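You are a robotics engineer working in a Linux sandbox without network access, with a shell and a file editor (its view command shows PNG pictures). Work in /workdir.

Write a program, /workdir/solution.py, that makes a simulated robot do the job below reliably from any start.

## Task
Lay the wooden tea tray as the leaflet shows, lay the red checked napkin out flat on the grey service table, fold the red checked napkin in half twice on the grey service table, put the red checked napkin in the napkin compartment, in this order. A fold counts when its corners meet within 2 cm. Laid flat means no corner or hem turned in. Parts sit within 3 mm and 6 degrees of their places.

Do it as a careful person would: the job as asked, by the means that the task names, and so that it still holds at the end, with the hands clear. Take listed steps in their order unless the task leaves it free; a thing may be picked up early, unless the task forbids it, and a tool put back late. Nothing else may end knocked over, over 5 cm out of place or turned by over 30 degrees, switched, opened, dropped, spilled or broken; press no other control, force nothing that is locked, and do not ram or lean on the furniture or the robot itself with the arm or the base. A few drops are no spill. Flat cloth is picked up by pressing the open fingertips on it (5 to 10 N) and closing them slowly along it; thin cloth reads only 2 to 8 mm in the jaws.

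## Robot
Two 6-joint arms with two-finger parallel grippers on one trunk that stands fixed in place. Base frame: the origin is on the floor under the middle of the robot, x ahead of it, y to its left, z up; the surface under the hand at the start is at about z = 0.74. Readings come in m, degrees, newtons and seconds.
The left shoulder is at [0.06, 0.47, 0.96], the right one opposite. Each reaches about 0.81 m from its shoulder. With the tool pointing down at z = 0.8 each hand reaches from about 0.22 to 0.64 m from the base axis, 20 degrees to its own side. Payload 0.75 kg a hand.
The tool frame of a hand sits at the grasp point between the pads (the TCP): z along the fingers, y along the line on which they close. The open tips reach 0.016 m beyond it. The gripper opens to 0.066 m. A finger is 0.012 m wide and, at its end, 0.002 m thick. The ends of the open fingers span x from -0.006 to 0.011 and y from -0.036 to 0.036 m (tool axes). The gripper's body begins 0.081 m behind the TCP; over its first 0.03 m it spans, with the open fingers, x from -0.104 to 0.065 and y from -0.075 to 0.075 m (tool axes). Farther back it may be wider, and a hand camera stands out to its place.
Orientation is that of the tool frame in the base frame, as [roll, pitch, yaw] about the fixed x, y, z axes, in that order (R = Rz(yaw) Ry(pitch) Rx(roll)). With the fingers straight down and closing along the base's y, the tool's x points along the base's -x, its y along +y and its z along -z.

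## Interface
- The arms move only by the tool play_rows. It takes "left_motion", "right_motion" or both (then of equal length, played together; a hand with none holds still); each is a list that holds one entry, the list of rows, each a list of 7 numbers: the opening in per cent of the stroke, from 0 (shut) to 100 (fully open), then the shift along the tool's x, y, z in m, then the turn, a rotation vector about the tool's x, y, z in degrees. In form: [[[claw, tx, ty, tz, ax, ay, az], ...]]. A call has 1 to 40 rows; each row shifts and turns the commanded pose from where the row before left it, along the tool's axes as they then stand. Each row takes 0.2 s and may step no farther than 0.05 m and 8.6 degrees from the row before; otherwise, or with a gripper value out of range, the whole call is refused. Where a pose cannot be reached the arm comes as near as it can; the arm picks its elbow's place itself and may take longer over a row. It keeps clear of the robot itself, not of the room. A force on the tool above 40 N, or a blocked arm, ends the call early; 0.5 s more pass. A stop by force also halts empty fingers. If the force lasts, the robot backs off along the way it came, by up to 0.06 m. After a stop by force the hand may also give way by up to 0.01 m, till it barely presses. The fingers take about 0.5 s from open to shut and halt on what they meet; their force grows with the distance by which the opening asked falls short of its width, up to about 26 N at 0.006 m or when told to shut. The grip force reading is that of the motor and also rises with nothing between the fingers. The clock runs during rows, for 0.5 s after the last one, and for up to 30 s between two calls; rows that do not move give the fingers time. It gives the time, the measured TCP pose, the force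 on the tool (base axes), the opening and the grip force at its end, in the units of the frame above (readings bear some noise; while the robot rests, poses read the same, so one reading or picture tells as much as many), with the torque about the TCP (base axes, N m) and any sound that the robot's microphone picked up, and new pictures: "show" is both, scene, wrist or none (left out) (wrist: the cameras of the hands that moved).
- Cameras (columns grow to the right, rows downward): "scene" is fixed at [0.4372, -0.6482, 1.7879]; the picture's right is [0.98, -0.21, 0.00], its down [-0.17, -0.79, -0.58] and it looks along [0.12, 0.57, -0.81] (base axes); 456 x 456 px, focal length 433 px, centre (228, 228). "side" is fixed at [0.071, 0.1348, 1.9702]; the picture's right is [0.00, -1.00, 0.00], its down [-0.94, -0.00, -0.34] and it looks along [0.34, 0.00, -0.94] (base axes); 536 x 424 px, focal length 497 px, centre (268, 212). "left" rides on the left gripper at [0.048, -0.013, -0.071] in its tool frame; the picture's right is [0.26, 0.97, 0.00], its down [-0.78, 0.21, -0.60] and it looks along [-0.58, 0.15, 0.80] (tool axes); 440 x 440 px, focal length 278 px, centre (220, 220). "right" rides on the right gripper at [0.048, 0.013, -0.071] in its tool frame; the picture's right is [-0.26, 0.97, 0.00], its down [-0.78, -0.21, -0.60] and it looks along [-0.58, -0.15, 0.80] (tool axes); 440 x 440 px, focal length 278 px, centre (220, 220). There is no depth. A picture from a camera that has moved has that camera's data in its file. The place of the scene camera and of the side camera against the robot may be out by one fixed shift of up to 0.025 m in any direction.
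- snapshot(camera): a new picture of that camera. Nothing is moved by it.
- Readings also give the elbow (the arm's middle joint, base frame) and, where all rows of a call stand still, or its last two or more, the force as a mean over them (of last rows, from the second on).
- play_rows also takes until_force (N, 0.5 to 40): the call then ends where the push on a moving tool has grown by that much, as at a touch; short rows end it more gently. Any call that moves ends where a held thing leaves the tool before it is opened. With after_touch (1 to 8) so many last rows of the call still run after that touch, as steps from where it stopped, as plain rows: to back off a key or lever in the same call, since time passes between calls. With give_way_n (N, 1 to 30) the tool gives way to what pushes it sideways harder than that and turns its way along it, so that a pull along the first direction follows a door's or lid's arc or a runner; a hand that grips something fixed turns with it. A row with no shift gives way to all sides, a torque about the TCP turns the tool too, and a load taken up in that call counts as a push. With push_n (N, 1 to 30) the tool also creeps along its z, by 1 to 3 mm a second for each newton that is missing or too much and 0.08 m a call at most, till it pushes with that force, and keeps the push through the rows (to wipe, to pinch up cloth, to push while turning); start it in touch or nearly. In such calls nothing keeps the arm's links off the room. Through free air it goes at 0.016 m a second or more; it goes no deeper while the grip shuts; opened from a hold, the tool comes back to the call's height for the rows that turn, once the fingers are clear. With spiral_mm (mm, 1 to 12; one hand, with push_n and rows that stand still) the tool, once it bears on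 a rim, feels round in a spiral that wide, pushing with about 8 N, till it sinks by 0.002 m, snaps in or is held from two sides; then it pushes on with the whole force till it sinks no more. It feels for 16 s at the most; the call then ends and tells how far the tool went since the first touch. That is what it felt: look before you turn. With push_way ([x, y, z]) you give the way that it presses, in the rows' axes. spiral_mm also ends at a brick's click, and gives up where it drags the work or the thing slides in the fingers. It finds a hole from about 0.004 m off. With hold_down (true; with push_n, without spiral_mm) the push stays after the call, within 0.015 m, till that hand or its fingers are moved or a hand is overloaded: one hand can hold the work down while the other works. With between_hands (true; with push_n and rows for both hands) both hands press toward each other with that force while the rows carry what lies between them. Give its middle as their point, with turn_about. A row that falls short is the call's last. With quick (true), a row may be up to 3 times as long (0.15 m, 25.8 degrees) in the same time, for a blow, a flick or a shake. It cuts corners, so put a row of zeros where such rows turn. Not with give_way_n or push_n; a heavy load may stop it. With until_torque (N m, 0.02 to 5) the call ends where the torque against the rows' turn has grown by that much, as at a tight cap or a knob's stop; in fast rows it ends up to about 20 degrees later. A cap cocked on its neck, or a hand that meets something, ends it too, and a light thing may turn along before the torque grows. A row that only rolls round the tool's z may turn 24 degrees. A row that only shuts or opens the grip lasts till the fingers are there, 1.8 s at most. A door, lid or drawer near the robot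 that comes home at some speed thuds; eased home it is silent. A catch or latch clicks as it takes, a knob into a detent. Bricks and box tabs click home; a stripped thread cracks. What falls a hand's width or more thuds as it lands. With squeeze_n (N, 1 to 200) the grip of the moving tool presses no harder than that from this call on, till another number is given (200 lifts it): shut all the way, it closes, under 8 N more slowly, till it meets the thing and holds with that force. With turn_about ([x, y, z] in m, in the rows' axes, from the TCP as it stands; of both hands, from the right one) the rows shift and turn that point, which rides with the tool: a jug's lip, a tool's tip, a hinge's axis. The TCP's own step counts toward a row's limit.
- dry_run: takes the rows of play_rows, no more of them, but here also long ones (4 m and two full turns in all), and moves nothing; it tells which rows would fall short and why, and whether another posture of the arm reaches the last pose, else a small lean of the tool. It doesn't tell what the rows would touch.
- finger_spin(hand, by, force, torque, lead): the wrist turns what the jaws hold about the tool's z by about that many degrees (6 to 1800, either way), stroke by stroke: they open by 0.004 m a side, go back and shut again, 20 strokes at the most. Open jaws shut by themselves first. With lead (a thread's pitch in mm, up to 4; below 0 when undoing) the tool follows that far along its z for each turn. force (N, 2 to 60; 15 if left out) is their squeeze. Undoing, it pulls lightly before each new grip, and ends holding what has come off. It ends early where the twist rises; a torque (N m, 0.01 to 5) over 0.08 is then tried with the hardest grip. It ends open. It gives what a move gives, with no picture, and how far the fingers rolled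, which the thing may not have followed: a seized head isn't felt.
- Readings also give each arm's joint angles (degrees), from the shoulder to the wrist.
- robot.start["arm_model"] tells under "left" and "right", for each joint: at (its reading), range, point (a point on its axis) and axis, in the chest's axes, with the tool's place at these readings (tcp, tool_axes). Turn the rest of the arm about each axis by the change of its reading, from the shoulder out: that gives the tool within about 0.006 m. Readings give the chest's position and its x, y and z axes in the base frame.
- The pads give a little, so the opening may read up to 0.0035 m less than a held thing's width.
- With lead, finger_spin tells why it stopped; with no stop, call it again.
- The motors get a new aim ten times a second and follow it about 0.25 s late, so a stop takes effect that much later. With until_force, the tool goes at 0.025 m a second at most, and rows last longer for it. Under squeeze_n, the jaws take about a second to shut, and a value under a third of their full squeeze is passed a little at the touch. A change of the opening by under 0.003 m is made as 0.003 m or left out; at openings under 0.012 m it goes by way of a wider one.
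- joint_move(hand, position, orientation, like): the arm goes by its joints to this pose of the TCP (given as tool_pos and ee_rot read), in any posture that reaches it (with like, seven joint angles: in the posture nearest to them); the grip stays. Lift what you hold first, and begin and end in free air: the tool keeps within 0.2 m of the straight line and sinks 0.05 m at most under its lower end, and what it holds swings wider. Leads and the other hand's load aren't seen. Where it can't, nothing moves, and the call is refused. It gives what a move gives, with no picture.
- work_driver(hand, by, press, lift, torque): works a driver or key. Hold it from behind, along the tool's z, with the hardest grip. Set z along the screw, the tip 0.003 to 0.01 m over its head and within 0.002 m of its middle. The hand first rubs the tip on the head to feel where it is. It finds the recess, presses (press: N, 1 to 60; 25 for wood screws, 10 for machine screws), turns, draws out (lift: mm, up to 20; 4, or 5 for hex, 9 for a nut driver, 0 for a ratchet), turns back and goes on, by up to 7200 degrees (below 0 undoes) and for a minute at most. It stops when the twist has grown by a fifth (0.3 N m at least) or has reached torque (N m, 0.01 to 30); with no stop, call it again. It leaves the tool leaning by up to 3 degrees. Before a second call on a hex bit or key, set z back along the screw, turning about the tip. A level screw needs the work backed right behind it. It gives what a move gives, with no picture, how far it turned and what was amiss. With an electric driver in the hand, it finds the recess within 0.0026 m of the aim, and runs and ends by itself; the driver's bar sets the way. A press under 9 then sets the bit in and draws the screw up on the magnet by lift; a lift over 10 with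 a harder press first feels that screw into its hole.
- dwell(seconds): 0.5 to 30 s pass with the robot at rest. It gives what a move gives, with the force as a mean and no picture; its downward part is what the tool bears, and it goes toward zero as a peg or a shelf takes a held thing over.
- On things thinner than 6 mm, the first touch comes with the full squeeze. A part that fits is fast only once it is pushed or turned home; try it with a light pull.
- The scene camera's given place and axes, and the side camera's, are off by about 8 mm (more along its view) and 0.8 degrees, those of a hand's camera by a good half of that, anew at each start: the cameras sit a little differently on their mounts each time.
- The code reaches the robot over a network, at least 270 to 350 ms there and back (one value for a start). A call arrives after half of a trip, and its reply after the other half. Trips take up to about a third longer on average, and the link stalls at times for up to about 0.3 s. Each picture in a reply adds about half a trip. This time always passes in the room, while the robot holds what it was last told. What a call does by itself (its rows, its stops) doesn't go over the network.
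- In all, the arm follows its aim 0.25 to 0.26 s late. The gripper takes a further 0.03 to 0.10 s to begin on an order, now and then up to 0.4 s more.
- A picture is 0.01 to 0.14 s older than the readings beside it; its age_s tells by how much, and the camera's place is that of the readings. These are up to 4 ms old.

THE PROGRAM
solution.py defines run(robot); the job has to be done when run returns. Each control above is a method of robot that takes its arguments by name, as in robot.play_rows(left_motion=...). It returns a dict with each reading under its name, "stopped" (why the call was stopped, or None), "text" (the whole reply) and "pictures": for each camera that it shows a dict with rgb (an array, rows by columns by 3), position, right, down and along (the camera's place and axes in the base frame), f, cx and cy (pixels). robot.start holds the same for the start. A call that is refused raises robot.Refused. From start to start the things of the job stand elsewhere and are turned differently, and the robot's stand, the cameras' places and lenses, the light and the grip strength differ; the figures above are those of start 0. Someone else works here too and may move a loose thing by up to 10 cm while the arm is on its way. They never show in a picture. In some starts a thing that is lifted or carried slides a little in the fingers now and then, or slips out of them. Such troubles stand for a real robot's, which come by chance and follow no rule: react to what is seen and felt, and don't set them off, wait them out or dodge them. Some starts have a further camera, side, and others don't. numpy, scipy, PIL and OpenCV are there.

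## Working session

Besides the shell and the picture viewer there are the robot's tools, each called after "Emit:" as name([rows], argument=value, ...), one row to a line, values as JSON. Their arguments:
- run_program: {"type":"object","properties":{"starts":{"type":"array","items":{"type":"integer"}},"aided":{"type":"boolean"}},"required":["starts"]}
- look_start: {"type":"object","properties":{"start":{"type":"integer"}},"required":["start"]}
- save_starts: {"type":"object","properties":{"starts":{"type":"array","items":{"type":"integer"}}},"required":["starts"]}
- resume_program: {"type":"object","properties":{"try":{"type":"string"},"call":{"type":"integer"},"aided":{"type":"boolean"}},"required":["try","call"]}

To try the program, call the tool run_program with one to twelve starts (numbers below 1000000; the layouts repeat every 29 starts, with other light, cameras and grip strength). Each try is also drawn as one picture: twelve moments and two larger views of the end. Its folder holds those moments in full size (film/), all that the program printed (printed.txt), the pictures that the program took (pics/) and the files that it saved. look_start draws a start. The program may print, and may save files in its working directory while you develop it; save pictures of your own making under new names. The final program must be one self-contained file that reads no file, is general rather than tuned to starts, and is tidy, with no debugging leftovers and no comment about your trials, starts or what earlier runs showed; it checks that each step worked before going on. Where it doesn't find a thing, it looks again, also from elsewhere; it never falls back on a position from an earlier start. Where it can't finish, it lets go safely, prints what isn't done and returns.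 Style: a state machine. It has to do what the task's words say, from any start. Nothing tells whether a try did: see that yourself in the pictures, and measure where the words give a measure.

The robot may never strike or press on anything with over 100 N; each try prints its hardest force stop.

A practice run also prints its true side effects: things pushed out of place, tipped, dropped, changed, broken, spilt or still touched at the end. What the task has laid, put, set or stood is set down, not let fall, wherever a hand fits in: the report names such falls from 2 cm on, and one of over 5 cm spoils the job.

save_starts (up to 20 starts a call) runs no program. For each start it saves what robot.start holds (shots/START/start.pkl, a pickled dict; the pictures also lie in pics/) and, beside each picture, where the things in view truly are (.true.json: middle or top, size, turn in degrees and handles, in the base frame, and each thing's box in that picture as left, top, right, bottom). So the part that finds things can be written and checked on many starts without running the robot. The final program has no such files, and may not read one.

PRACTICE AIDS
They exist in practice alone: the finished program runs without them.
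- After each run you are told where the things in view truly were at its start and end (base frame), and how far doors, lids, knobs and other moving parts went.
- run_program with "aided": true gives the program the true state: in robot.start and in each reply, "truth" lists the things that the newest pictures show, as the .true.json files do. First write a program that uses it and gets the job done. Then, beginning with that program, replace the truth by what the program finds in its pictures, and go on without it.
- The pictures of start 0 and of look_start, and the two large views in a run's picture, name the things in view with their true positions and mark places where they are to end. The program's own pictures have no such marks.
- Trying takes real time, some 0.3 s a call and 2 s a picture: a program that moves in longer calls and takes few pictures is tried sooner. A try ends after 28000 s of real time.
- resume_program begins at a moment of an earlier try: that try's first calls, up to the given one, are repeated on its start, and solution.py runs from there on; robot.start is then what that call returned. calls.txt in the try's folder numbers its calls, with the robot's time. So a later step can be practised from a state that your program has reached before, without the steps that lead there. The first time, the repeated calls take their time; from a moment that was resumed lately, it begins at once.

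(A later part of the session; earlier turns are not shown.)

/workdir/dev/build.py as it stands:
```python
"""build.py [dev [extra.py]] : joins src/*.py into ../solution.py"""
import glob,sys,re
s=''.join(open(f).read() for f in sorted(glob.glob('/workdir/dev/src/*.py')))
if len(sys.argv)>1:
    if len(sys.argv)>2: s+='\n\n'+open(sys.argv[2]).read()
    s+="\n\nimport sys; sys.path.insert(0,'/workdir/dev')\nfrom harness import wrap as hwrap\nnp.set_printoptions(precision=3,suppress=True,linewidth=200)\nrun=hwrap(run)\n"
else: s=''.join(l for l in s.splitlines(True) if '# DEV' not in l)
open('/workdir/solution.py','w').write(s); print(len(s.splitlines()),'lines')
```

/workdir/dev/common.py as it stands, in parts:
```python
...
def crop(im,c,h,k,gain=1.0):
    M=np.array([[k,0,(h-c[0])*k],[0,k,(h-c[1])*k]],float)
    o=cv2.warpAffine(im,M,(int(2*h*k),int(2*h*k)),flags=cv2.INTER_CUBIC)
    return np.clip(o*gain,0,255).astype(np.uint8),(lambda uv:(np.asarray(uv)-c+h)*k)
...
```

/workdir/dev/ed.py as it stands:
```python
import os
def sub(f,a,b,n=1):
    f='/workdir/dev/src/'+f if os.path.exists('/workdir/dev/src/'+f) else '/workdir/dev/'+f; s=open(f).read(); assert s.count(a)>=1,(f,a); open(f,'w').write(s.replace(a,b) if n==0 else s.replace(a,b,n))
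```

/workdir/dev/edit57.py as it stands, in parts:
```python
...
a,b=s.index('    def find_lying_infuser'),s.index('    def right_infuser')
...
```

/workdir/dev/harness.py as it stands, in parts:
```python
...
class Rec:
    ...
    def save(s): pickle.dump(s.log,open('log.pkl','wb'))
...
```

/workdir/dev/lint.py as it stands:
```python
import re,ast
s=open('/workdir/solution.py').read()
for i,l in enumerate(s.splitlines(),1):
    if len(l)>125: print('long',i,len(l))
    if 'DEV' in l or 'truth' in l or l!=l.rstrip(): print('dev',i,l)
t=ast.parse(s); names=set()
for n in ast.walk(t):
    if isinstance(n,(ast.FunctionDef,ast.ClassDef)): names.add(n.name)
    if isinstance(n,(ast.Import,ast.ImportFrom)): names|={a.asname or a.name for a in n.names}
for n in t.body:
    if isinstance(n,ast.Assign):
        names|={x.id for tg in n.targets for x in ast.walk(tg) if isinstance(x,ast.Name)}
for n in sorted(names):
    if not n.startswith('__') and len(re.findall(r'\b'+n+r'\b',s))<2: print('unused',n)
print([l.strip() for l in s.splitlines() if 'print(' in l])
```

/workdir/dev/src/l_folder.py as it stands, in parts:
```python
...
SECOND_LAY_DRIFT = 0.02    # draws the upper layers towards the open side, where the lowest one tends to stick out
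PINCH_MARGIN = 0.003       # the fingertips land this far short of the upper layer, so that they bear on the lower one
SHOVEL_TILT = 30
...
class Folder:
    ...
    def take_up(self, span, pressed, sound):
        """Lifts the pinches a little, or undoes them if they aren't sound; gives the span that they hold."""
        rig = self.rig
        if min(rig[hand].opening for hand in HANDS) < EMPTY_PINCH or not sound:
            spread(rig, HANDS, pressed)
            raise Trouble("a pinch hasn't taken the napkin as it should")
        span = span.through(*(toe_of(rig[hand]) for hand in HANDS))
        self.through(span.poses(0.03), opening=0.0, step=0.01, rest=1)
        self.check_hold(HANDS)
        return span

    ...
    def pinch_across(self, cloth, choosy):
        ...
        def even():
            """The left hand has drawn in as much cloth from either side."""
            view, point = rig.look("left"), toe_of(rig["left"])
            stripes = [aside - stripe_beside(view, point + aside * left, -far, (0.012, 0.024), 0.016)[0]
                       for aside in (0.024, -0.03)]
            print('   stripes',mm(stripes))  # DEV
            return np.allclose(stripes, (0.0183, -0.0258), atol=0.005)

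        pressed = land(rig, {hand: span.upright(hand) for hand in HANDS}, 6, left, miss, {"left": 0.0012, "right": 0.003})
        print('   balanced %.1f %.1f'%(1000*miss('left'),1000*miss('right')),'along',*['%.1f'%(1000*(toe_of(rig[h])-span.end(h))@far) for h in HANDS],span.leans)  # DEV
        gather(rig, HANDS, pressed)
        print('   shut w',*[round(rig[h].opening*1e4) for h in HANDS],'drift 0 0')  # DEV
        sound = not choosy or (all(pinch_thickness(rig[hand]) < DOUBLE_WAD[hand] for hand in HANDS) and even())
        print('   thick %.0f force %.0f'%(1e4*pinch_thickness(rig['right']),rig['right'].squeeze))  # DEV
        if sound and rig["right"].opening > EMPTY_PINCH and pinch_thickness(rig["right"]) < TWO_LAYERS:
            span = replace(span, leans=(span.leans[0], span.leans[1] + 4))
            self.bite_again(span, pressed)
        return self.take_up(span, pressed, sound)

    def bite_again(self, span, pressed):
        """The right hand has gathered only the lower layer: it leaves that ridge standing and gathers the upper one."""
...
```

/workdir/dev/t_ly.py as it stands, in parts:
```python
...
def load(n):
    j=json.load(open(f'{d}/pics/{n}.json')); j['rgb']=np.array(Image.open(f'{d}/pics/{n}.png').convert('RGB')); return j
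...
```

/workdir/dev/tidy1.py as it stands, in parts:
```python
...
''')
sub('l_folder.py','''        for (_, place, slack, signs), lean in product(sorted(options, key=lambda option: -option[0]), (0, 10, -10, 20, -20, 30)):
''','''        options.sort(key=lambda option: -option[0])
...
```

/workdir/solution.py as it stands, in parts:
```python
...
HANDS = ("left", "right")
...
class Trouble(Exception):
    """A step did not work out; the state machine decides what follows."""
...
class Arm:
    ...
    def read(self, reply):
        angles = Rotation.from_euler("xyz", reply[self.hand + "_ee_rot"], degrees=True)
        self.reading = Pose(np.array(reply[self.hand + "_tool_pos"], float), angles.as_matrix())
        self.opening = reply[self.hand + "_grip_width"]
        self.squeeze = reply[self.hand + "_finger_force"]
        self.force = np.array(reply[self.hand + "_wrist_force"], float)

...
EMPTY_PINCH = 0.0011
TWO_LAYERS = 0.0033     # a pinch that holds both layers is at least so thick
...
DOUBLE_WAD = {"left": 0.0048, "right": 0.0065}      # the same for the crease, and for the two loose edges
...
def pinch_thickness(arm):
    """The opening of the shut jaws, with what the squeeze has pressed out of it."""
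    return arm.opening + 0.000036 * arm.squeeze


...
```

View /workdir/view/b.png

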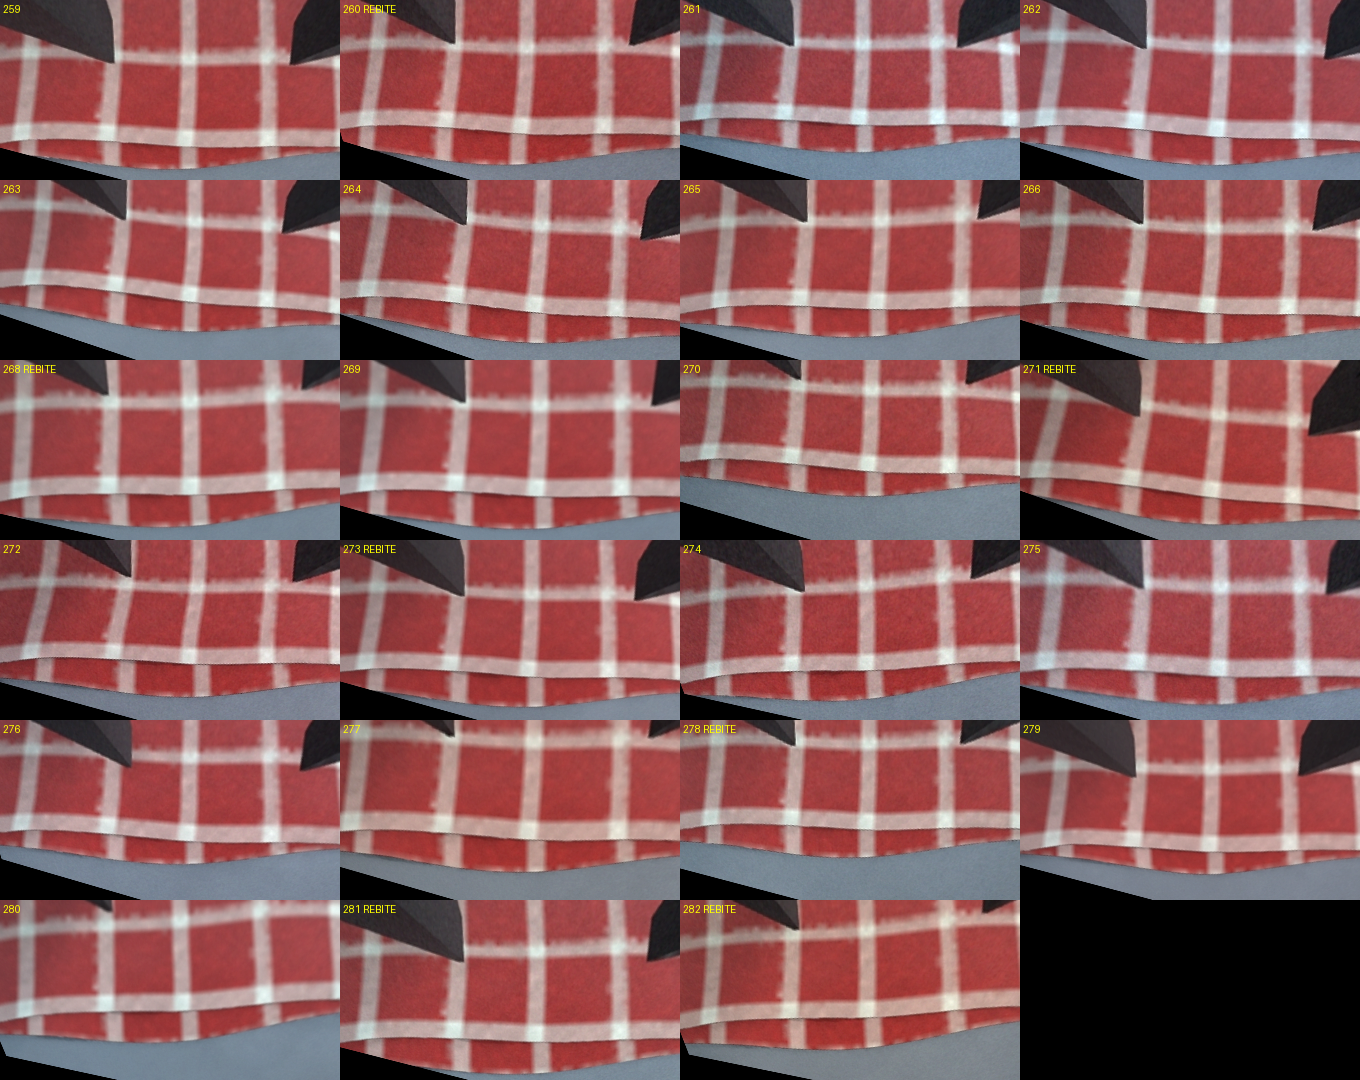

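```bash
cd /workdir/runs; for r in 036 037 038 039 040 041 042 043 044 045 046 047 048 049 050 051 052 053; do d=$(ls -d ${r}_start* | head -1); echo "$r $(grep -h 'span.through(crease' $d/solution.py | sed 's/.*edge + //' | cut -c1-90) $(grep -h '^PINCH_MARGIN' $d/solution.py | cut -c1-22 | tr '\n' ' ') $(grep -h 'deeper=(.\+)' $d/solution.py | cut -c1-60)"; done; cd ../dev; python3 - <<'E'
import pickle,glob
for d in '040/231 041/230 041/231 041/209 045/206 047/206 047/207 047/221 051/237 038/206 038/211 038/205'.split():
    L=pickle.load(open('/workdir/runs/'+d.replace('/','_start')+'/log.pkl','rb'))
    k0=[k for k,e in enumerate(L) if e['tag']=='fold_again'][0]
    print(d,[(e['n'],e['tag'],list(e['pictures'])) for e in L[k0:] if e.get('pictures') and e['tag'] in('fold_again','lift2','shut2')])
E
```

```text
036 (np.clip(strip, 0.01, 0.018) - 0.0025) * far - 0.001 * left).leaning()  
037 (np.clip(strip, 0.01, 0.018) - 0.0025) * far - 0.001 * left).leaning()  
038 (np.clip(strip, 0.01, 0.018) - 0.0025) * far - 0.001 * left).leaning()  DEV.napkin_only=True; DEV.verbose=False; DEV.deeper=(204,206
039 (np.clip(strip, 0.01, 0.018) - 0.0025) * far - 0.001 * left).leaning()  
040 (np.clip(strip, 0.01, 0.018) - 0.0025) * far - 0.001 * left).leaning()  
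041 (np.clip(strip, 0.01, 0.018) - 0.0025) * far - 0.001 * left).leaning()  
042 (np.clip(strip, 0.01, 0.018) - 0.0025) * far - 0.001 * left).leaning()  
043 (np.clip(strip, 0.01, 0.018) - 0.0025) * far - 0.001 * left).leaning()  
044 (np.clip(strip, 0.01, 0.018) - 0.0025) * far - 0.001 * left).leaning()  
045 (np.clip(strip, 0.01, 0.018) - 0.0025) * far - 0.001 * left).leaning()  
046 (np.clip(strip, 0.01, 0.018) - 0.0025) * far - 0.001 * left).leaning()  
047 (np.clip(strip, 0.01, 0.018) - 0.0015) * far - 0.001 * left).leaning()  
048 (np.clip(strip, 0.005, 0.018) - PINCH_MARGIN) * far - 0.001 * left).leaning() PINCH_MARGIN = 0.0025  PINCH_MARGIN=.0055  
049 (np.clip(strip, 0.005, 0.018) - PINCH_MARGIN) * far - 0.001 * left).leaning() PINCH_MARGIN = 0.0035  PINCH_MARGIN=.008  
050 (np.clip(strip, 0.005, 0.018) - PINCH_MARGIN) * far - 0.001 * left).leaning() PINCH_MARGIN = 0.0035  PINCH_MARGIN=.0075  
051 (np.clip(strip, 0.005, 0.018) - PINCH_MARGIN) * far - 0.001 * left).leaning() PINCH_MARGIN = 0.003    
052 (np.clip(strip, 0.005, 0.018) - PINCH_MARGIN) * far - 0.001 * left).leaning() PINCH_MARGIN = 0.003    
053 (np.clip(strip, 0.005, 0.018) - PINCH_MARGIN) * far - 0.001 * left).leaning() PINCH_MARGIN = 0.003    
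040/231 [(293, 'fold_again', ['right', 'left']), (299, 'fold_again', ['left']), (305, 'fold_again', ['left']), (307, 'fold_again', ['left'])]
041/230 [(34, 'fold_again', ['right', 'left']), (40, 'fold_again', ['left']), (46, 'fold_again', ['left']), (48, 'fold_again', ['left'])]
041/231 [(119, 'fold_again', ['right', 'left']), (125, 'fold_again', ['left']), (131, 'fold_again', ['left']), (136, 'fold_again', ['left']), (138, 'fold_again', ['left'])]
041/209 [(37, 'fold_again', ['right', 'left']), (43, 'fold_again', ['left']), (49, 'fold_again', ['left']), (55, 'fold_again', ['left']), (60, 'fold_again', ['left']), (62, 'fold_again', ['left'])]
045/206 [(32, 'fold_again', ['right', 'left']), (38, 'fold_again', ['left']), (42, 'fold_again', ['left']), (44, 'fold_again', ['left'])]
047/206 [(33, 'fold_again', ['right', 'left']), (39, 'fold_again', ['left']), (45, 'fold_again', ['left']), (48, 'fold_again', ['left'])]
047/207 [(34, 'fold_again', ['right', 'left']), (40, 'fold_again', ['left']), (46, 'fold_again', ['left']), (52, 'fold_again', ['left']), (58, 'fold_again', ['left']), (60, 'fold_again', ['left']), (72, 'fold_again', ['right', 'left']), (78, 'fold_again', ['left']), (84, 'fold_again', ['left']), (89, 'fold_again', ['left']), (92, 'fold_again', ['left'])]
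047/221 [(46, 'fold_again', ['right', 'left']), (52, 'fold_again', ['left']), (58, 'fold_again', ['left']), (60, 'fold_again', ['left'])]
051/237 [(221, 'fold_again', ['right', 'left']), (227, 'fold_again', ['left']), (232, 'fold_again', ['left']), (238, 'fold_again', ['left']), (242, 'fold_again', ['left']), (244, 'fold_again', ['left']), (254, 'fold_again', ['right', 'left']), (260, 'fold_again', ['left']), (266, 'fold_again', ['left']), (272, 'fold_again', ['left']), (278, 'fold_again', ['left']), (282, 'fold_again', ['left'])]
038/206 [(32, 'fold_again', ['right', 'left']), (38, 'fold_again', ['left']), (44, 'fold_again', ['left']), (50, 'fold_again', ['left']), (56, 'fold_again', ['left']), (62, 'fold_again', ['left']), (64, 'fold_again', ['left']), (66, 'fold_again', ['right']), (80, 'fold_again', ['right', 'left']), (86, 'fold_again', ['left']), (92, 'fold_again', ['left']), (97, 'fold_again', ['left']), (100, 'fold_again', ['left']), (102, 'fold_again', ['right'])]
038/211 [(59, 'fold_again', ['right', 'left']), (65, 'fold_again', ['left']), (71, 'fold_again', ['left']), (77, 'fold_again', ['left']), (82, 'fold_again', ['left']), (84, 'fold_again', ['left']), (86, 'fold_again', ['right']), (98, 'fold_again', ['right', 'left']), (104, 'fold_again', ['left']), (109, 'fold_again', ['left']), (115, 'fold_again', ['left']), (120, 'fold_again', ['left']), (122, 'fold_again', ['left']), (124, 'fold_again', ['right'])]
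038/205 [(37, 'fold_again', ['right', 'left']), (43, 'fold_again', ['left']), (49, 'fold_again', ['left']), (51, 'fold_again', ['left']), (53, 'fold_again', ['right']), (65, 'fold_again', ['right', 'left']), (70, 'fold_again', ['left']), (76, 'fold_again', ['left']), (81, 'fold_again', ['left']), (85, 'fold_again', ['left']), (87, 'fold_again', ['left']), (89, 'fold_again', ['right'])]
```

```bash
cd /workdir/dev; grep -h 'deeper=(2' /workdir/runs/038_start205/solution.py; python3 t_thin.py | awk -F/ '$1<40' | cut -c1-130; python3 - <<'E'
import pickle,glob,io,re
from PIL import Image,ImageDraw
import numpy as np
ims=[]
for d in sorted(glob.glob('/workdir/runs/038_start*')):
    L=pickle.load(open(d+'/log.pkl','rb'))
    es=[e for e in L if e['tag']=='fold_again' and list(e.get('pictures',{}))==['right']]
    if not es: continue
    e=es[0]
    im=Image.fromarray(np.array(Image.open(io.BytesIO(e['pictures']['right']['png'].tobytes())).convert('RGB'))[...,::-1]).crop((70,60,400,300))
    ImageDraw.Draw(im).text((3,3),d[-3:]+' R%.0f z%.0f'%(1e4*e['right_grip_width']+.36*e['right_finger_force'],e['right_tool_pos'][2]*1000),fill=(255,255,0)); ims.append(im)
n=len(ims); c=4
W=Image.new('RGB',(c*330,((n+c-1)//c)*240))
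for k,im in enumerate(ims): W.paste(im,((k%c)*330,(k//c)*240))
W.save('/workdir/view/a.png')
E
```

```text
DEV.napkin_only=True; DEV.verbose=False; DEV.deeper=(204,206,211)
036/130 L103 R114 st 12.0 miss 0.0 1.2 along -1.3 0.9 lean 10 18 n1 M 16 21 -  -10   5  -3   5
036/134 L23 R38 st 12.0 miss -1.2 3.5 along 2.4 1.9 lean 4 22 n1 M 13 18 -   -9   2  -1   1
036/15 L24 R41 st 13.5 miss -1.5 2.3 along -1.6 1.1 lean 8 18 n1 M 9 9 -   -8   2   0   6
036/179 L25 R52 st 12.0 miss -0.5 2.0 along -0.6 3.3 lean 4 20 n1 M 14 19 -   -7   2   0   5
036/180 L29 R37 st 13.0 miss 0.3 0.6 along -1.3 1.2 lean 8 20 n1 M 9 7 -  -12   7   0   6
036/188 L72 R45 st 13.0 miss 0.3 1.2 along 0.3 2.3 lean 8 20 n2 M 15 14 -   -9   5  -2   6
036/192 L28 R35 st 9.5 miss -1.7 0.7 along -0.8 0.5 lean 10 18 n1 M 16 15 -   -8  10  -3   7
036/38 L25 R51 st 13.0 miss 0.0 2.5 along -1.6 -0.3 lean 8 20 n1 M 11 13 -   -6   2   2   5
036/44 L31 R36 st 14.5 miss -0.5 3.9 along -0.6 0.2 lean 8 20 n1 M 14 13 -   -5   3  -1   6
037/203 L26 R34 st 13.0 miss 0.3 0.6 along 1.3 0.9 lean 4 20 n1 M 16 9 -   -8   6  -4   5
037/204 L29 R49 st 12.5 miss -1.0 -0.1 along 0.6 -0.7 lean 10 18 n1 M 12 14 -   -9   6  -5   6
037/205 L31 R45 st 15.0 miss 0.5 -1.6 along 0.5 0.3 lean 10 18 n1 M 10 255 -   -6   3   3   6
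037/206 L22 R44 st 13.5 miss 0.5 3.5 along 0.2 3.0 lean 2 20 n1 M 11 16 -   -6   6  -3   6
037/207 L27 R26 st 13.5 miss -1.2 3.3 along 0.7 1.0 lean 4 20 n1 M 30 28 -   -9   4  -4   2
037/209 L23 R51 st 13.5 miss 0.0 2.5 along 0.1 2.6 lean 10 18 n1 M 15 12 -  -10   4   2   3
037/210 L26 R36 st 14.5 miss -1.0 4.2 along -1.4 2.0 lean 4 20 n1 M 15 18 -   -4   4   2   7
037/211 L34 R35 st 13.0 miss 0.5 0.6 along -0.9 1.3 lean 10 18 n1 M 10 8 -   -5   4  -2   4
037/212 L30 R46 st 13.5 miss -1.2 1.1 along 1.0 -0.7 lean 4 20 n1 M 21 4 -   -5   4  -1   7
037/213 L28 R30 st 12.0 miss -0.7 1.3 along 0.2 -0.9 lean 10 18 n1 M 17 13 -  -11   3  -2   3
037/214 L24 R46 st 16.0 miss -0.5 0.7 along -2.4 0.5 lean 8 20 n1 M 11 13 -   -3   7   1  12
038/169 L44 R40 st 12.0 miss -0.2 1.3 along -3.6 0.6 lean 4 18 n2 M 15 8 -   -6   4  -1   7
038/203 L27 R49 st 13.5 miss 0.0 -2.0 along 1.0 0.5 lean 4 20 n1 M 10 11 -   -6   4  -1   4
038/204 L23 R26 st 13.0 miss 0.3 2.2 along 0.8 0.8 lean 4 20 n1 M 168 nan -   -7   6  -3   6
038/205 L39 R34 st 15.0 miss 0.0 4.4 along 0.2 2.3 lean 8 20 n3 M 40 35 -    1   2   3   4
038/206 L29 R26 st 16.0 miss 2.0 3.4 along -0.1 1.0 lean 4 22 n3 M 46 31 -   -5   6   1   5
038/207 L24 R46 st 13.5 miss -2.0 0.9 along 1.6 -1.4 lean 10 18 n1 M 8 14 -   -8   4  -1   4
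038/209 L27 R44 st 13.5 miss -0.2 5.0 along -0.0 0.3 lean 10 18 n1 M 11 14 -  -10   5   0   5
038/210 L27 R54 st 15.5 miss -1.5 -0.3 along 0.6 1.0 lean 6 20 n1 M 9 6 -   -6   2   0   5
038/211 L27 R29 st 25.0 miss 0.0 2.5 along -1.4 2.3 lean 4 20 n3 M 38 29 -   -5   7  -4   8
038/212 L30 R40 st 12.5 miss -1.0 4.5 along -0.7 0.9 lean 10 18 n1 M 12 9 -   -7   2   0   5
038/213 L28 R36 st 14.5 miss -0.7 1.6 along -1.0 0.4 lean 8 20 n1 M 11 12 -   -8   2   0   3
038/214 L40 R35 st 17.5 miss -0.2 3.7 along 1.2 0.9 lean 8 20 n3 M 9 16 -    0   5   0  14
```

View /workdir/view/a.png

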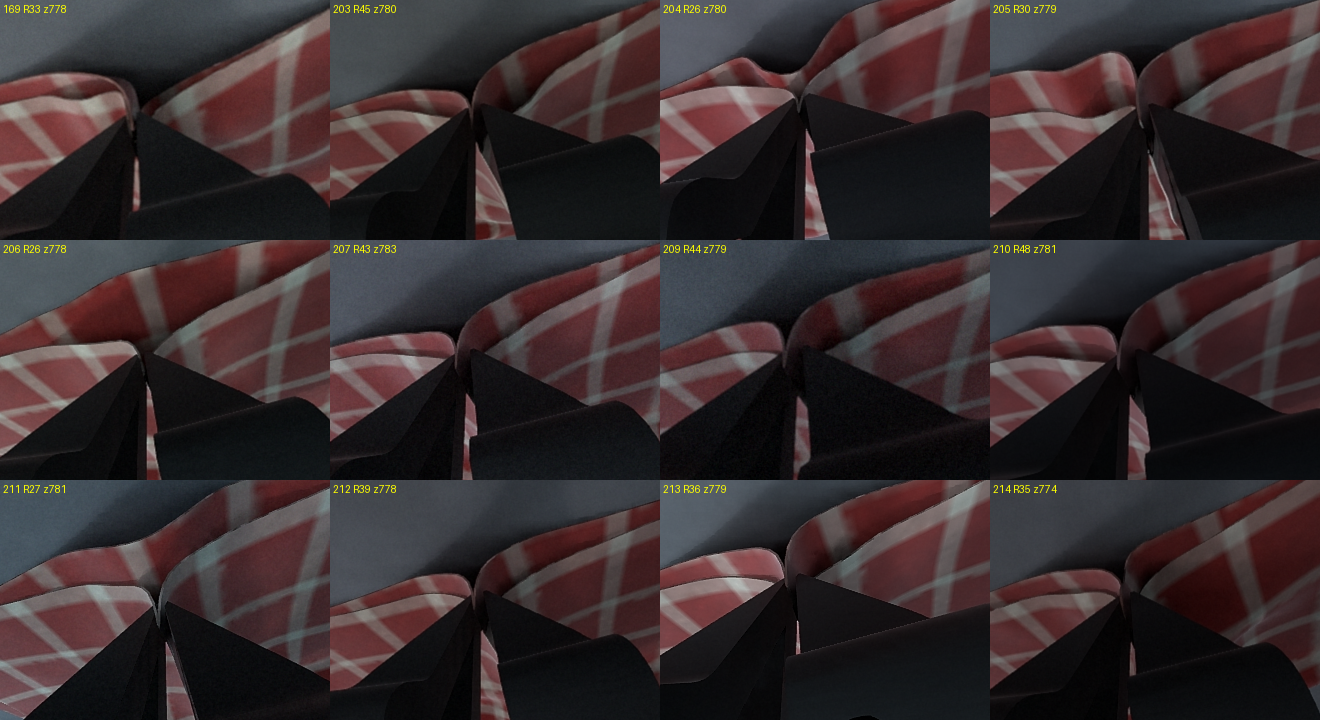

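```bash
cd /workdir/dev; cat > t_thin2.py <<'E'
import pickle,numpy as np
R=pickle.load(open('/tmp/thin.pkl','rb'))
mar={47:1.5,48:5.5,49:8,50:7.5,51:3,52:3,53:3}
D=[]
for run,s,L,T,st,ml,mr,al,ar,ll,lr,n,M,Mt,_,_,f1 in R:
    if st>24: continue
    m=mar.get(run,2.5); lo=10 if run<48 else 5
    inset=np.clip(st,lo,18)-m+(9 if run==38 and s in(204,206,211) else 0)+ar
    D.append((st-inset,T,st,inset,mr,lr,run,s,M,Mt,n,ar))
D=np.array(D)
for lo,hi in zip([-9,-3,-.5,.5,1.5,2.5,3.5,5.5],[-3,-.5,.5,1.5,2.5,3.5,5.5,12]):
    k=(D[:,0]>=lo)&(D[:,0]<hi); print(lo,hi,k.sum(),'thin %.2f'%np.mean(D[k,1]<33),'<37 %.2f'%np.mean(D[k,1]<37),'med %.0f'%np.median(D[k,1]),np.sort(D[k,1]).round().astype(int).tolist())
k=(D[:,0]>-2)&(D[:,0]<4.5)&(D[:,1]<70)
for name,c in (('margin',0),('strip',2),('inset',3),('miss',4),('lean',5),('along',11)): print(name,'%.2f'%np.corrcoef(D[k,c],D[k,1])[0,1])
print('by start')
for s in sorted(set(D[k,7])):
    j=k&(D[:,7]==s)
    if j.sum()>2: print(int(s),D[j,1].round().astype(int).tolist(),D[j,0].round(1).tolist())
k=(D[:,10]==1)&(D[:,0]>-2)
for lo,hi in ((20,30),(30,33),(33,35),(35,37),(37,42),(42,48),(48,60)):
    j=k&(D[:,1]>=lo)&(D[:,1]<hi); print(lo,hi,np.sort(D[j,8]).round().tolist())
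E
python3 t_thin2.py; grep -h "thick\|shut w" /workdir/runs/05[123]_start*/out.txt | paste - - - | head -30
```

```text
-9 -3 4 thin 0.75 <37 0.75 med 29 [26, 26, 32, 38]
-3 -0.5 5 thin 0.20 <37 0.20 med 50 [31, 49, 50, 52, 54]
-0.5 0.5 17 thin 0.00 <37 0.18 med 45 [34, 34, 35, 38, 40, 40, 44, 44, 45, 45, 46, 48, 48, 49, 49, 51, 52]
0.5 1.5 23 thin 0.09 <37 0.35 med 38 [24, 32, 35, 36, 36, 36, 36, 36, 37, 38, 38, 38, 40, 40, 41, 43, 46, 49, 50, 50, 50, 53, 96]
1.5 2.5 40 thin 0.10 <37 0.33 med 42 [26, 28, 29, 33, 33, 34, 35, 35, 35, 36, 36, 36, 36, 39, 40, 40, 40, 40, 41, 42, 42, 43, 44, 44, 45, 45, 45, 46, 46, 46, 47, 49, 49, 49, 50, 50, 51, 54, 55, 114]
2.5 3.5 13 thin 0.23 <37 0.46 med 42 [28, 30, 33, 33, 34, 35, 42, 43, 44, 46, 49, 51, 51]
3.5 5.5 16 thin 0.25 <37 0.56 med 36 [29, 30, 30, 31, 33, 34, 35, 36, 37, 43, 44, 44, 46, 47, 48, 50]
5.5 12 19 thin 0.63 <37 0.84 med 30 [8, 9, 24, 24, 25, 27, 27, 27, 28, 30, 30, 31, 34, 35, 35, 36, 38, 43, 51]
margin -0.18
strip -0.12
inset 0.03
miss -0.03
lean -0.07
along 0.18
by start
203 [34, 49, 53, 50, 50, 45, 34, 42] [1.6, 2.0, 0.9, 1.8, 0.9, 0.2, -0.5, 2.7]
204 [49, 49, 41, 42, 50] [3.2, 1.6, 2.2, 2.4, -0.6]
206 [44, 48, 33, 29, 31, 29] [-0.5, 0.4, 2.0, 1.9, -1.1, 4.2]
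207 [26, 46, 42, 43, 50, 45, 24] [1.5, 3.9, 2.4, 0.5, 2.1, 1.8, 0.7]
210 [36, 54, 36, 36, 49] [0.5, 1.5, 0.6, 0.9, -0.7]
212 [46, 40, 36, 46, 49, 46, 49] [3.2, 1.6, 3.9, 1.5, 0.0, 0.1, 0.2]
213 [30, 36, 40, 45, 36, 54] [3.4, 2.1, -0.5, 1.6, 1.1, -1.6]
217 [43, 51, 36, 38, 43, 50] [2.5, 1.8, 1.3, 1.4, 2.0, 4.4]
218 [49, 35, 35, 40, 40, 40] [0.9, 2.1, 0.3, 0.8, 2.0, 1.0]
221 [49, 44, 44, 40, 36, 36, 33] [2.2, 3.8, 2.2, 1.6, 2.2, 1.9, 4.1]
224 [46, 44, 33, 33, 47] [0.9, 0.0, 2.3, 3.1, 2.3]
230 [55, 28, 47, 44, 48, 38] [1.5, 2.9, 3.5, 3.1, 3.5, -0.5]
20 30 [16.0, 17.0, 30.0, 42.0]
30 33 [20.0, 26.0, 30.0, 43.0]
33 35 [9.0, 10.0, 10.0, 13.0, 13.0, 15.0, 15.0, 15.0, 16.0, 17.0, 22.0]
35 37 [9.0, 9.0, 10.0, 11.0, 14.0, 15.0, 15.0, 15.0, 15.0, 16.0, 18.0, 20.0, 20.0, 24.0, 47.0]
37 42 [9.0, 9.0, 9.0, 10.0, 12.0, 12.0, 13.0, 14.0, 14.0, 15.0, 17.0, 18.0, 22.0, 24.0, 24.0]
42 48 [8.0, 8.0, 9.0, 9.0, 10.0, 10.0, 10.0, 10.0, 10.0, 11.0, 11.0, 11.0, 11.0, 11.0, 12.0, 12.0, 12.0, 13.0, 13.0, 13.0, 14.0, 14.0, 16.0, 17.0, 18.0, 21.0, 22.0, 42.0]
48 60 [6.0, 8.0, 9.0, 9.0, 10.0, 10.0, 10.0, 11.0, 11.0, 11.0, 11.0, 12.0, 12.0, 12.0, 12.0, 12.0, 13.0, 13.0, 13.0, 14.0, 14.0, 15.0, 15.0, 15.0, 18.0, 20.0]
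   shut w 20 24 drift 0 0	   shut w 17 42 drift 0 0	   thick 46 force 10
   shut w 24 27 drift 0 0	   shut w 19 19 drift 0 0	   thick 28 force 25
   shut w 99 43 drift 0 0	   thick 45 force 6	   shut w 26 20 drift 0 0
   shut w 20 32 drift 0 0	   thick 33 force 3	   shut w 24 24 drift 0 0
   shut w 48 84 drift 0 0	   thick 96 force 33	   shut w 17 20 drift 0 0
   shut w 17 50 drift 0 0	   thick 51 force 4	   shut w 22 30 drift 0 0
   shut w 27 47 drift 0 0	   thick 50 force 8	   shut w 23 46 drift 0 0
   shut w 18 25 drift 0 0	   thick 35 force 27	   shut w 23 24 drift 0 0
   shut w 17 23 drift 0 0	   thick 35 force 33	   shut w 25 19 drift 0 0
   shut w 17 50 drift 0 0	   thick 52 force 6	   shut w 23 29 drift 0 0
   shut w 21 42 drift 0 0	   thick 44 force 7	
```

```bash
cd /workdir/dev; python3 - <<'E'
from ed import sub
sub('l_folder.py','PINCH_MARGIN = 0.003       #','PINCH_MARGIN = 0.0015      #')
sub('l_folder.py','''        sound = not choosy or (all(pinch_thickness(rig[hand]) < DOUBLE_WAD[hand] for hand in HANDS) and even())
        print('   thick %.0f force %.0f'%(1e4*pinch_thickness(rig['right']),rig['right'].squeeze))  # DEV
        if sound and rig["right"].opening > EMPTY_PINCH and pinch_thickness(rig["right"]) < TWO_LAYERS:
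            span = replace(span, leans=(span.leans[0], span.leans[1] + 4))
            self.bite_again(span, pressed)
        return self.take_up(span, pressed, sound)
''','''        neat = not choosy or (all(pinch_thickness(rig[hand]) < DOUBLE_WAD[hand] for hand in HANDS) and even())
        print('   thick %.0f force %.0f'%(1e4*pinch_thickness(rig['right']),rig['right'].squeeze))  # DEV
        if not choosy and rig["right"].opening > EMPTY_PINCH and pinch_thickness(rig["right"]) < TWO_LAYERS:
            span = replace(span, leans=(span.leans[0], span.leans[1] + 4))
            self.bite_again(span, pressed)
        return self.take_up(span, pressed, neat and pinch_thickness(rig["right"]) >= TWO_LAYERS)
''')
sub('l_folder.py','''            raise Trouble("a pinch hasn't taken the napkin as it should")''','''            raise Trouble(f"the pinches of {widths} mm haven't taken the napkin as they should")''')
sub('l_folder.py','''        if min(rig[hand].opening for hand in HANDS) < EMPTY_PINCH or not sound:
''','''        if min(rig[hand].opening for hand in HANDS) < EMPTY_PINCH or not sound:
            widths = " and ".join(f"{1000 * pinch_thickness(rig[hand]):.1f}" for hand in HANDS)
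''')
E
python3 build.py; python3 lint.py; diff old/solution_057.py ../solution.py; grep -n "def is_folded" -A14 src/*.py; grep -n "def recess" -A32 src/*.py
```

```text
2194 lines
['print(f"{state}: {trouble}")', 'print("Not done: " + "; ".join(STEPS[job.steps_done:]) if job.steps_done < len(STEPS) else "Done.")']
1622c1622
< PINCH_MARGIN = 0.003       # the fingertips land this far short of the upper layer, so that they bear on the lower one
---
> PINCH_MARGIN = 0.0015      # the fingertips land this far short of the upper layer, so that they bear on the lower one
1757a1758
>             widths = " and ".join(f"{1000 * pinch_thickness(rig[hand]):.1f}" for hand in HANDS)
1759c1760
<             raise Trouble("a pinch hasn't taken the napkin as it should")
---
>             raise Trouble(f"the pinches of {widths} mm haven't taken the napkin as they should")
1823,1824c1824,1825
<         sound = not choosy or (all(pinch_thickness(rig[hand]) < DOUBLE_WAD[hand] for hand in HANDS) and even())
<         if sound and rig["right"].opening > EMPTY_PINCH and pinch_thickness(rig["right"]) < TWO_LAYERS:
---
>         neat = not choosy or (all(pinch_thickness(rig[hand]) < DOUBLE_WAD[hand] for hand in HANDS) and even())
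>         if not choosy and rig["right"].opening > EMPTY_PINCH and pinch_thickness(rig["right"]) < TWO_LAYERS:
1827c1828
<         return self.take_up(span, pressed, sound)
---
>         return self.take_up(span, pressed, neat and pinch_thickness(rig["right"]) >= TWO_LAYERS)
src/f_napkin.py:82:    def is_folded(self, times):
src/f_napkin.py-83-        """Whether it has the area and the outline of the napkin folded in half so many times."""
src/f_napkin.py-84-        ideal = NAPKIN_SIDE / np.array([2, times])
src/f_napkin.py-85-        return self.area < 1.2 * ideal.prod() and np.abs(np.sort(self.size) - ideal - 0.005).max() < 0.025
src/f_napkin.py-86-
src/f_napkin.py-87-    def face(self, yaw, half=0.084):
src/f_napkin.py-88-        """A picture of its checks round its middle, in a frame that is turned by so much."""
src/f_napkin.py-89-        steps = np.arange(-half, half, self.plan.cell)
src/f_napkin.py-90-        points = self.centre + steps[:, None, None] * heading(yaw) + steps[:, None] * heading(yaw + 90)
src/f_napkin.py-91-        return sample(self.red, self.plan.cells(points)[..., ::-1]).astype(np.float32)
src/f_napkin.py-92-
src/f_napkin.py-93-    def likeness(self, yaw, face):
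src/f_napkin.py-94-        """How well it matches a face that was seen earlier, supposing that this is now turned by so much."""
src/f_napkin.py-95-        return max(cv2.matchTemplate(self.face(yaw + askew, 0.093), face, cv2.TM_CCOEFF_NORMED).max()
src/f_napkin.py-96-                   for askew in range(-6, 7, 3))
src/f_napkin.py:135:    def recess(self):
src/f_napkin.py-136-        """Twice folded, with its loose corners far left: the way from the top layer's corner to the outermost ones.
src/f_napkin.py-137-
src/f_napkin.py-138-        The top layer's edges hardly show against the cloth under them, so they are reckoned from its stripes.
src/f_napkin.py-139-        """
src/f_napkin.py-140-        corner, ways, steps = self.corners[0], heading(self.yaw + np.array([0, 90])), np.arange(-0.025, 0.03, 0.0005)
src/f_napkin.py-141-        points = corner - 0.003 * UP + steps[:, None, None] * ways[0] + steps[:, None] * ways[1]
src/f_napkin.py-142-        view = max(self.views, key=lambda view: view.sees(points).mean())
src/f_napkin.py-143-        patch = log_colours(view, points)
src/f_napkin.py-144-        ground = np.median(patch[:50, 66:86], (0, 1))
src/f_napkin.py-145-        r, g, b = np.moveaxis(patch - ground, 2, 0)
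src/f_napkin.py-146-        cloth = (r - g > 0.3) | (b - g > 0.25 if ground[0] - ground[2] > 0.3 else r > 0.2)
src/f_napkin.py-147-        cloth = largest_patch(cv2.morphologyEx(cloth.astype(np.uint8), cv2.MORPH_OPEN, disc(2)))
src/f_napkin.py-148-        reaches = [np.max(steps[rows.any(1)], initial=steps[0]) for rows in (cloth[:, 20:], cloth[20:].T)]
src/f_napkin.py-149-        return sum(way * (0.011 - side * stripe_beside(view, corner + (reach - inset - 0.011) * way, -other,
src/f_napkin.py-150-                                                       (0.016, 0.034), 0.017, corner[2])[0])
src/f_napkin.py-151-                   for way, other, side, reach, inset in zip(ways, ways[::-1], (1, -1), reaches, FIRST_STRIPES))
src/f_napkin.py-152-
src/f_napkin.py-153-
src/f_napkin.py-154-def stripe_beside(view, point, way, band, window=0.019, z=TABLE_Z + 0.002):
src/f_napkin.py-155-    """How far left of a line the nearest pale stripe runs, over a stretch of that line, and how plain it is."""
src/f_napkin.py-156-    step, half = 0.00025, 16
src/f_napkin.py-157-    offsets = np.arange(-window - 2 * half * step, window + (2 * half + 0.5) * step, step)
src/f_napkin.py-158-    pixels = view.project(at_height(point, z) + offsets[:, None] * np.cross(UP, way)
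src/f_napkin.py-159-                          + np.linspace(*band, 9)[:, None, None] * way)
src/f_napkin.py-160-    colour = np.log(view.rgb.astype(np.float32) + 4)
src/f_napkin.py-161-    pale, clear = sample(colour[..., 1] - colour[..., 0], pixels), sample(view.clear, pixels) > 0.99
src/f_napkin.py-162-    profile = np.where(clear.any(0), (pale * clear).sum(0) / np.maximum(clear.sum(0), 1), np.median(pale))
src/f_napkin.py-163-    score = np.convolve(profile, np.repeat([-1, 1, 1, -1], half) / (2 * half), "valid")
src/f_napkin.py-164-    return offsets[2 * half + np.argmax(score[:-1])], score.max()
```

```bash
cd /workdir/dev; cp ../solution.py old/solution_058.py; cp -r src old/src_058; md5sum ../solution.py; python3 -c "
import ast;ast.parse(open('/workdir/solution.py').read())"
```

```text
5793c80497fee6546b6e5c06c8197dea  ../solution.py
```

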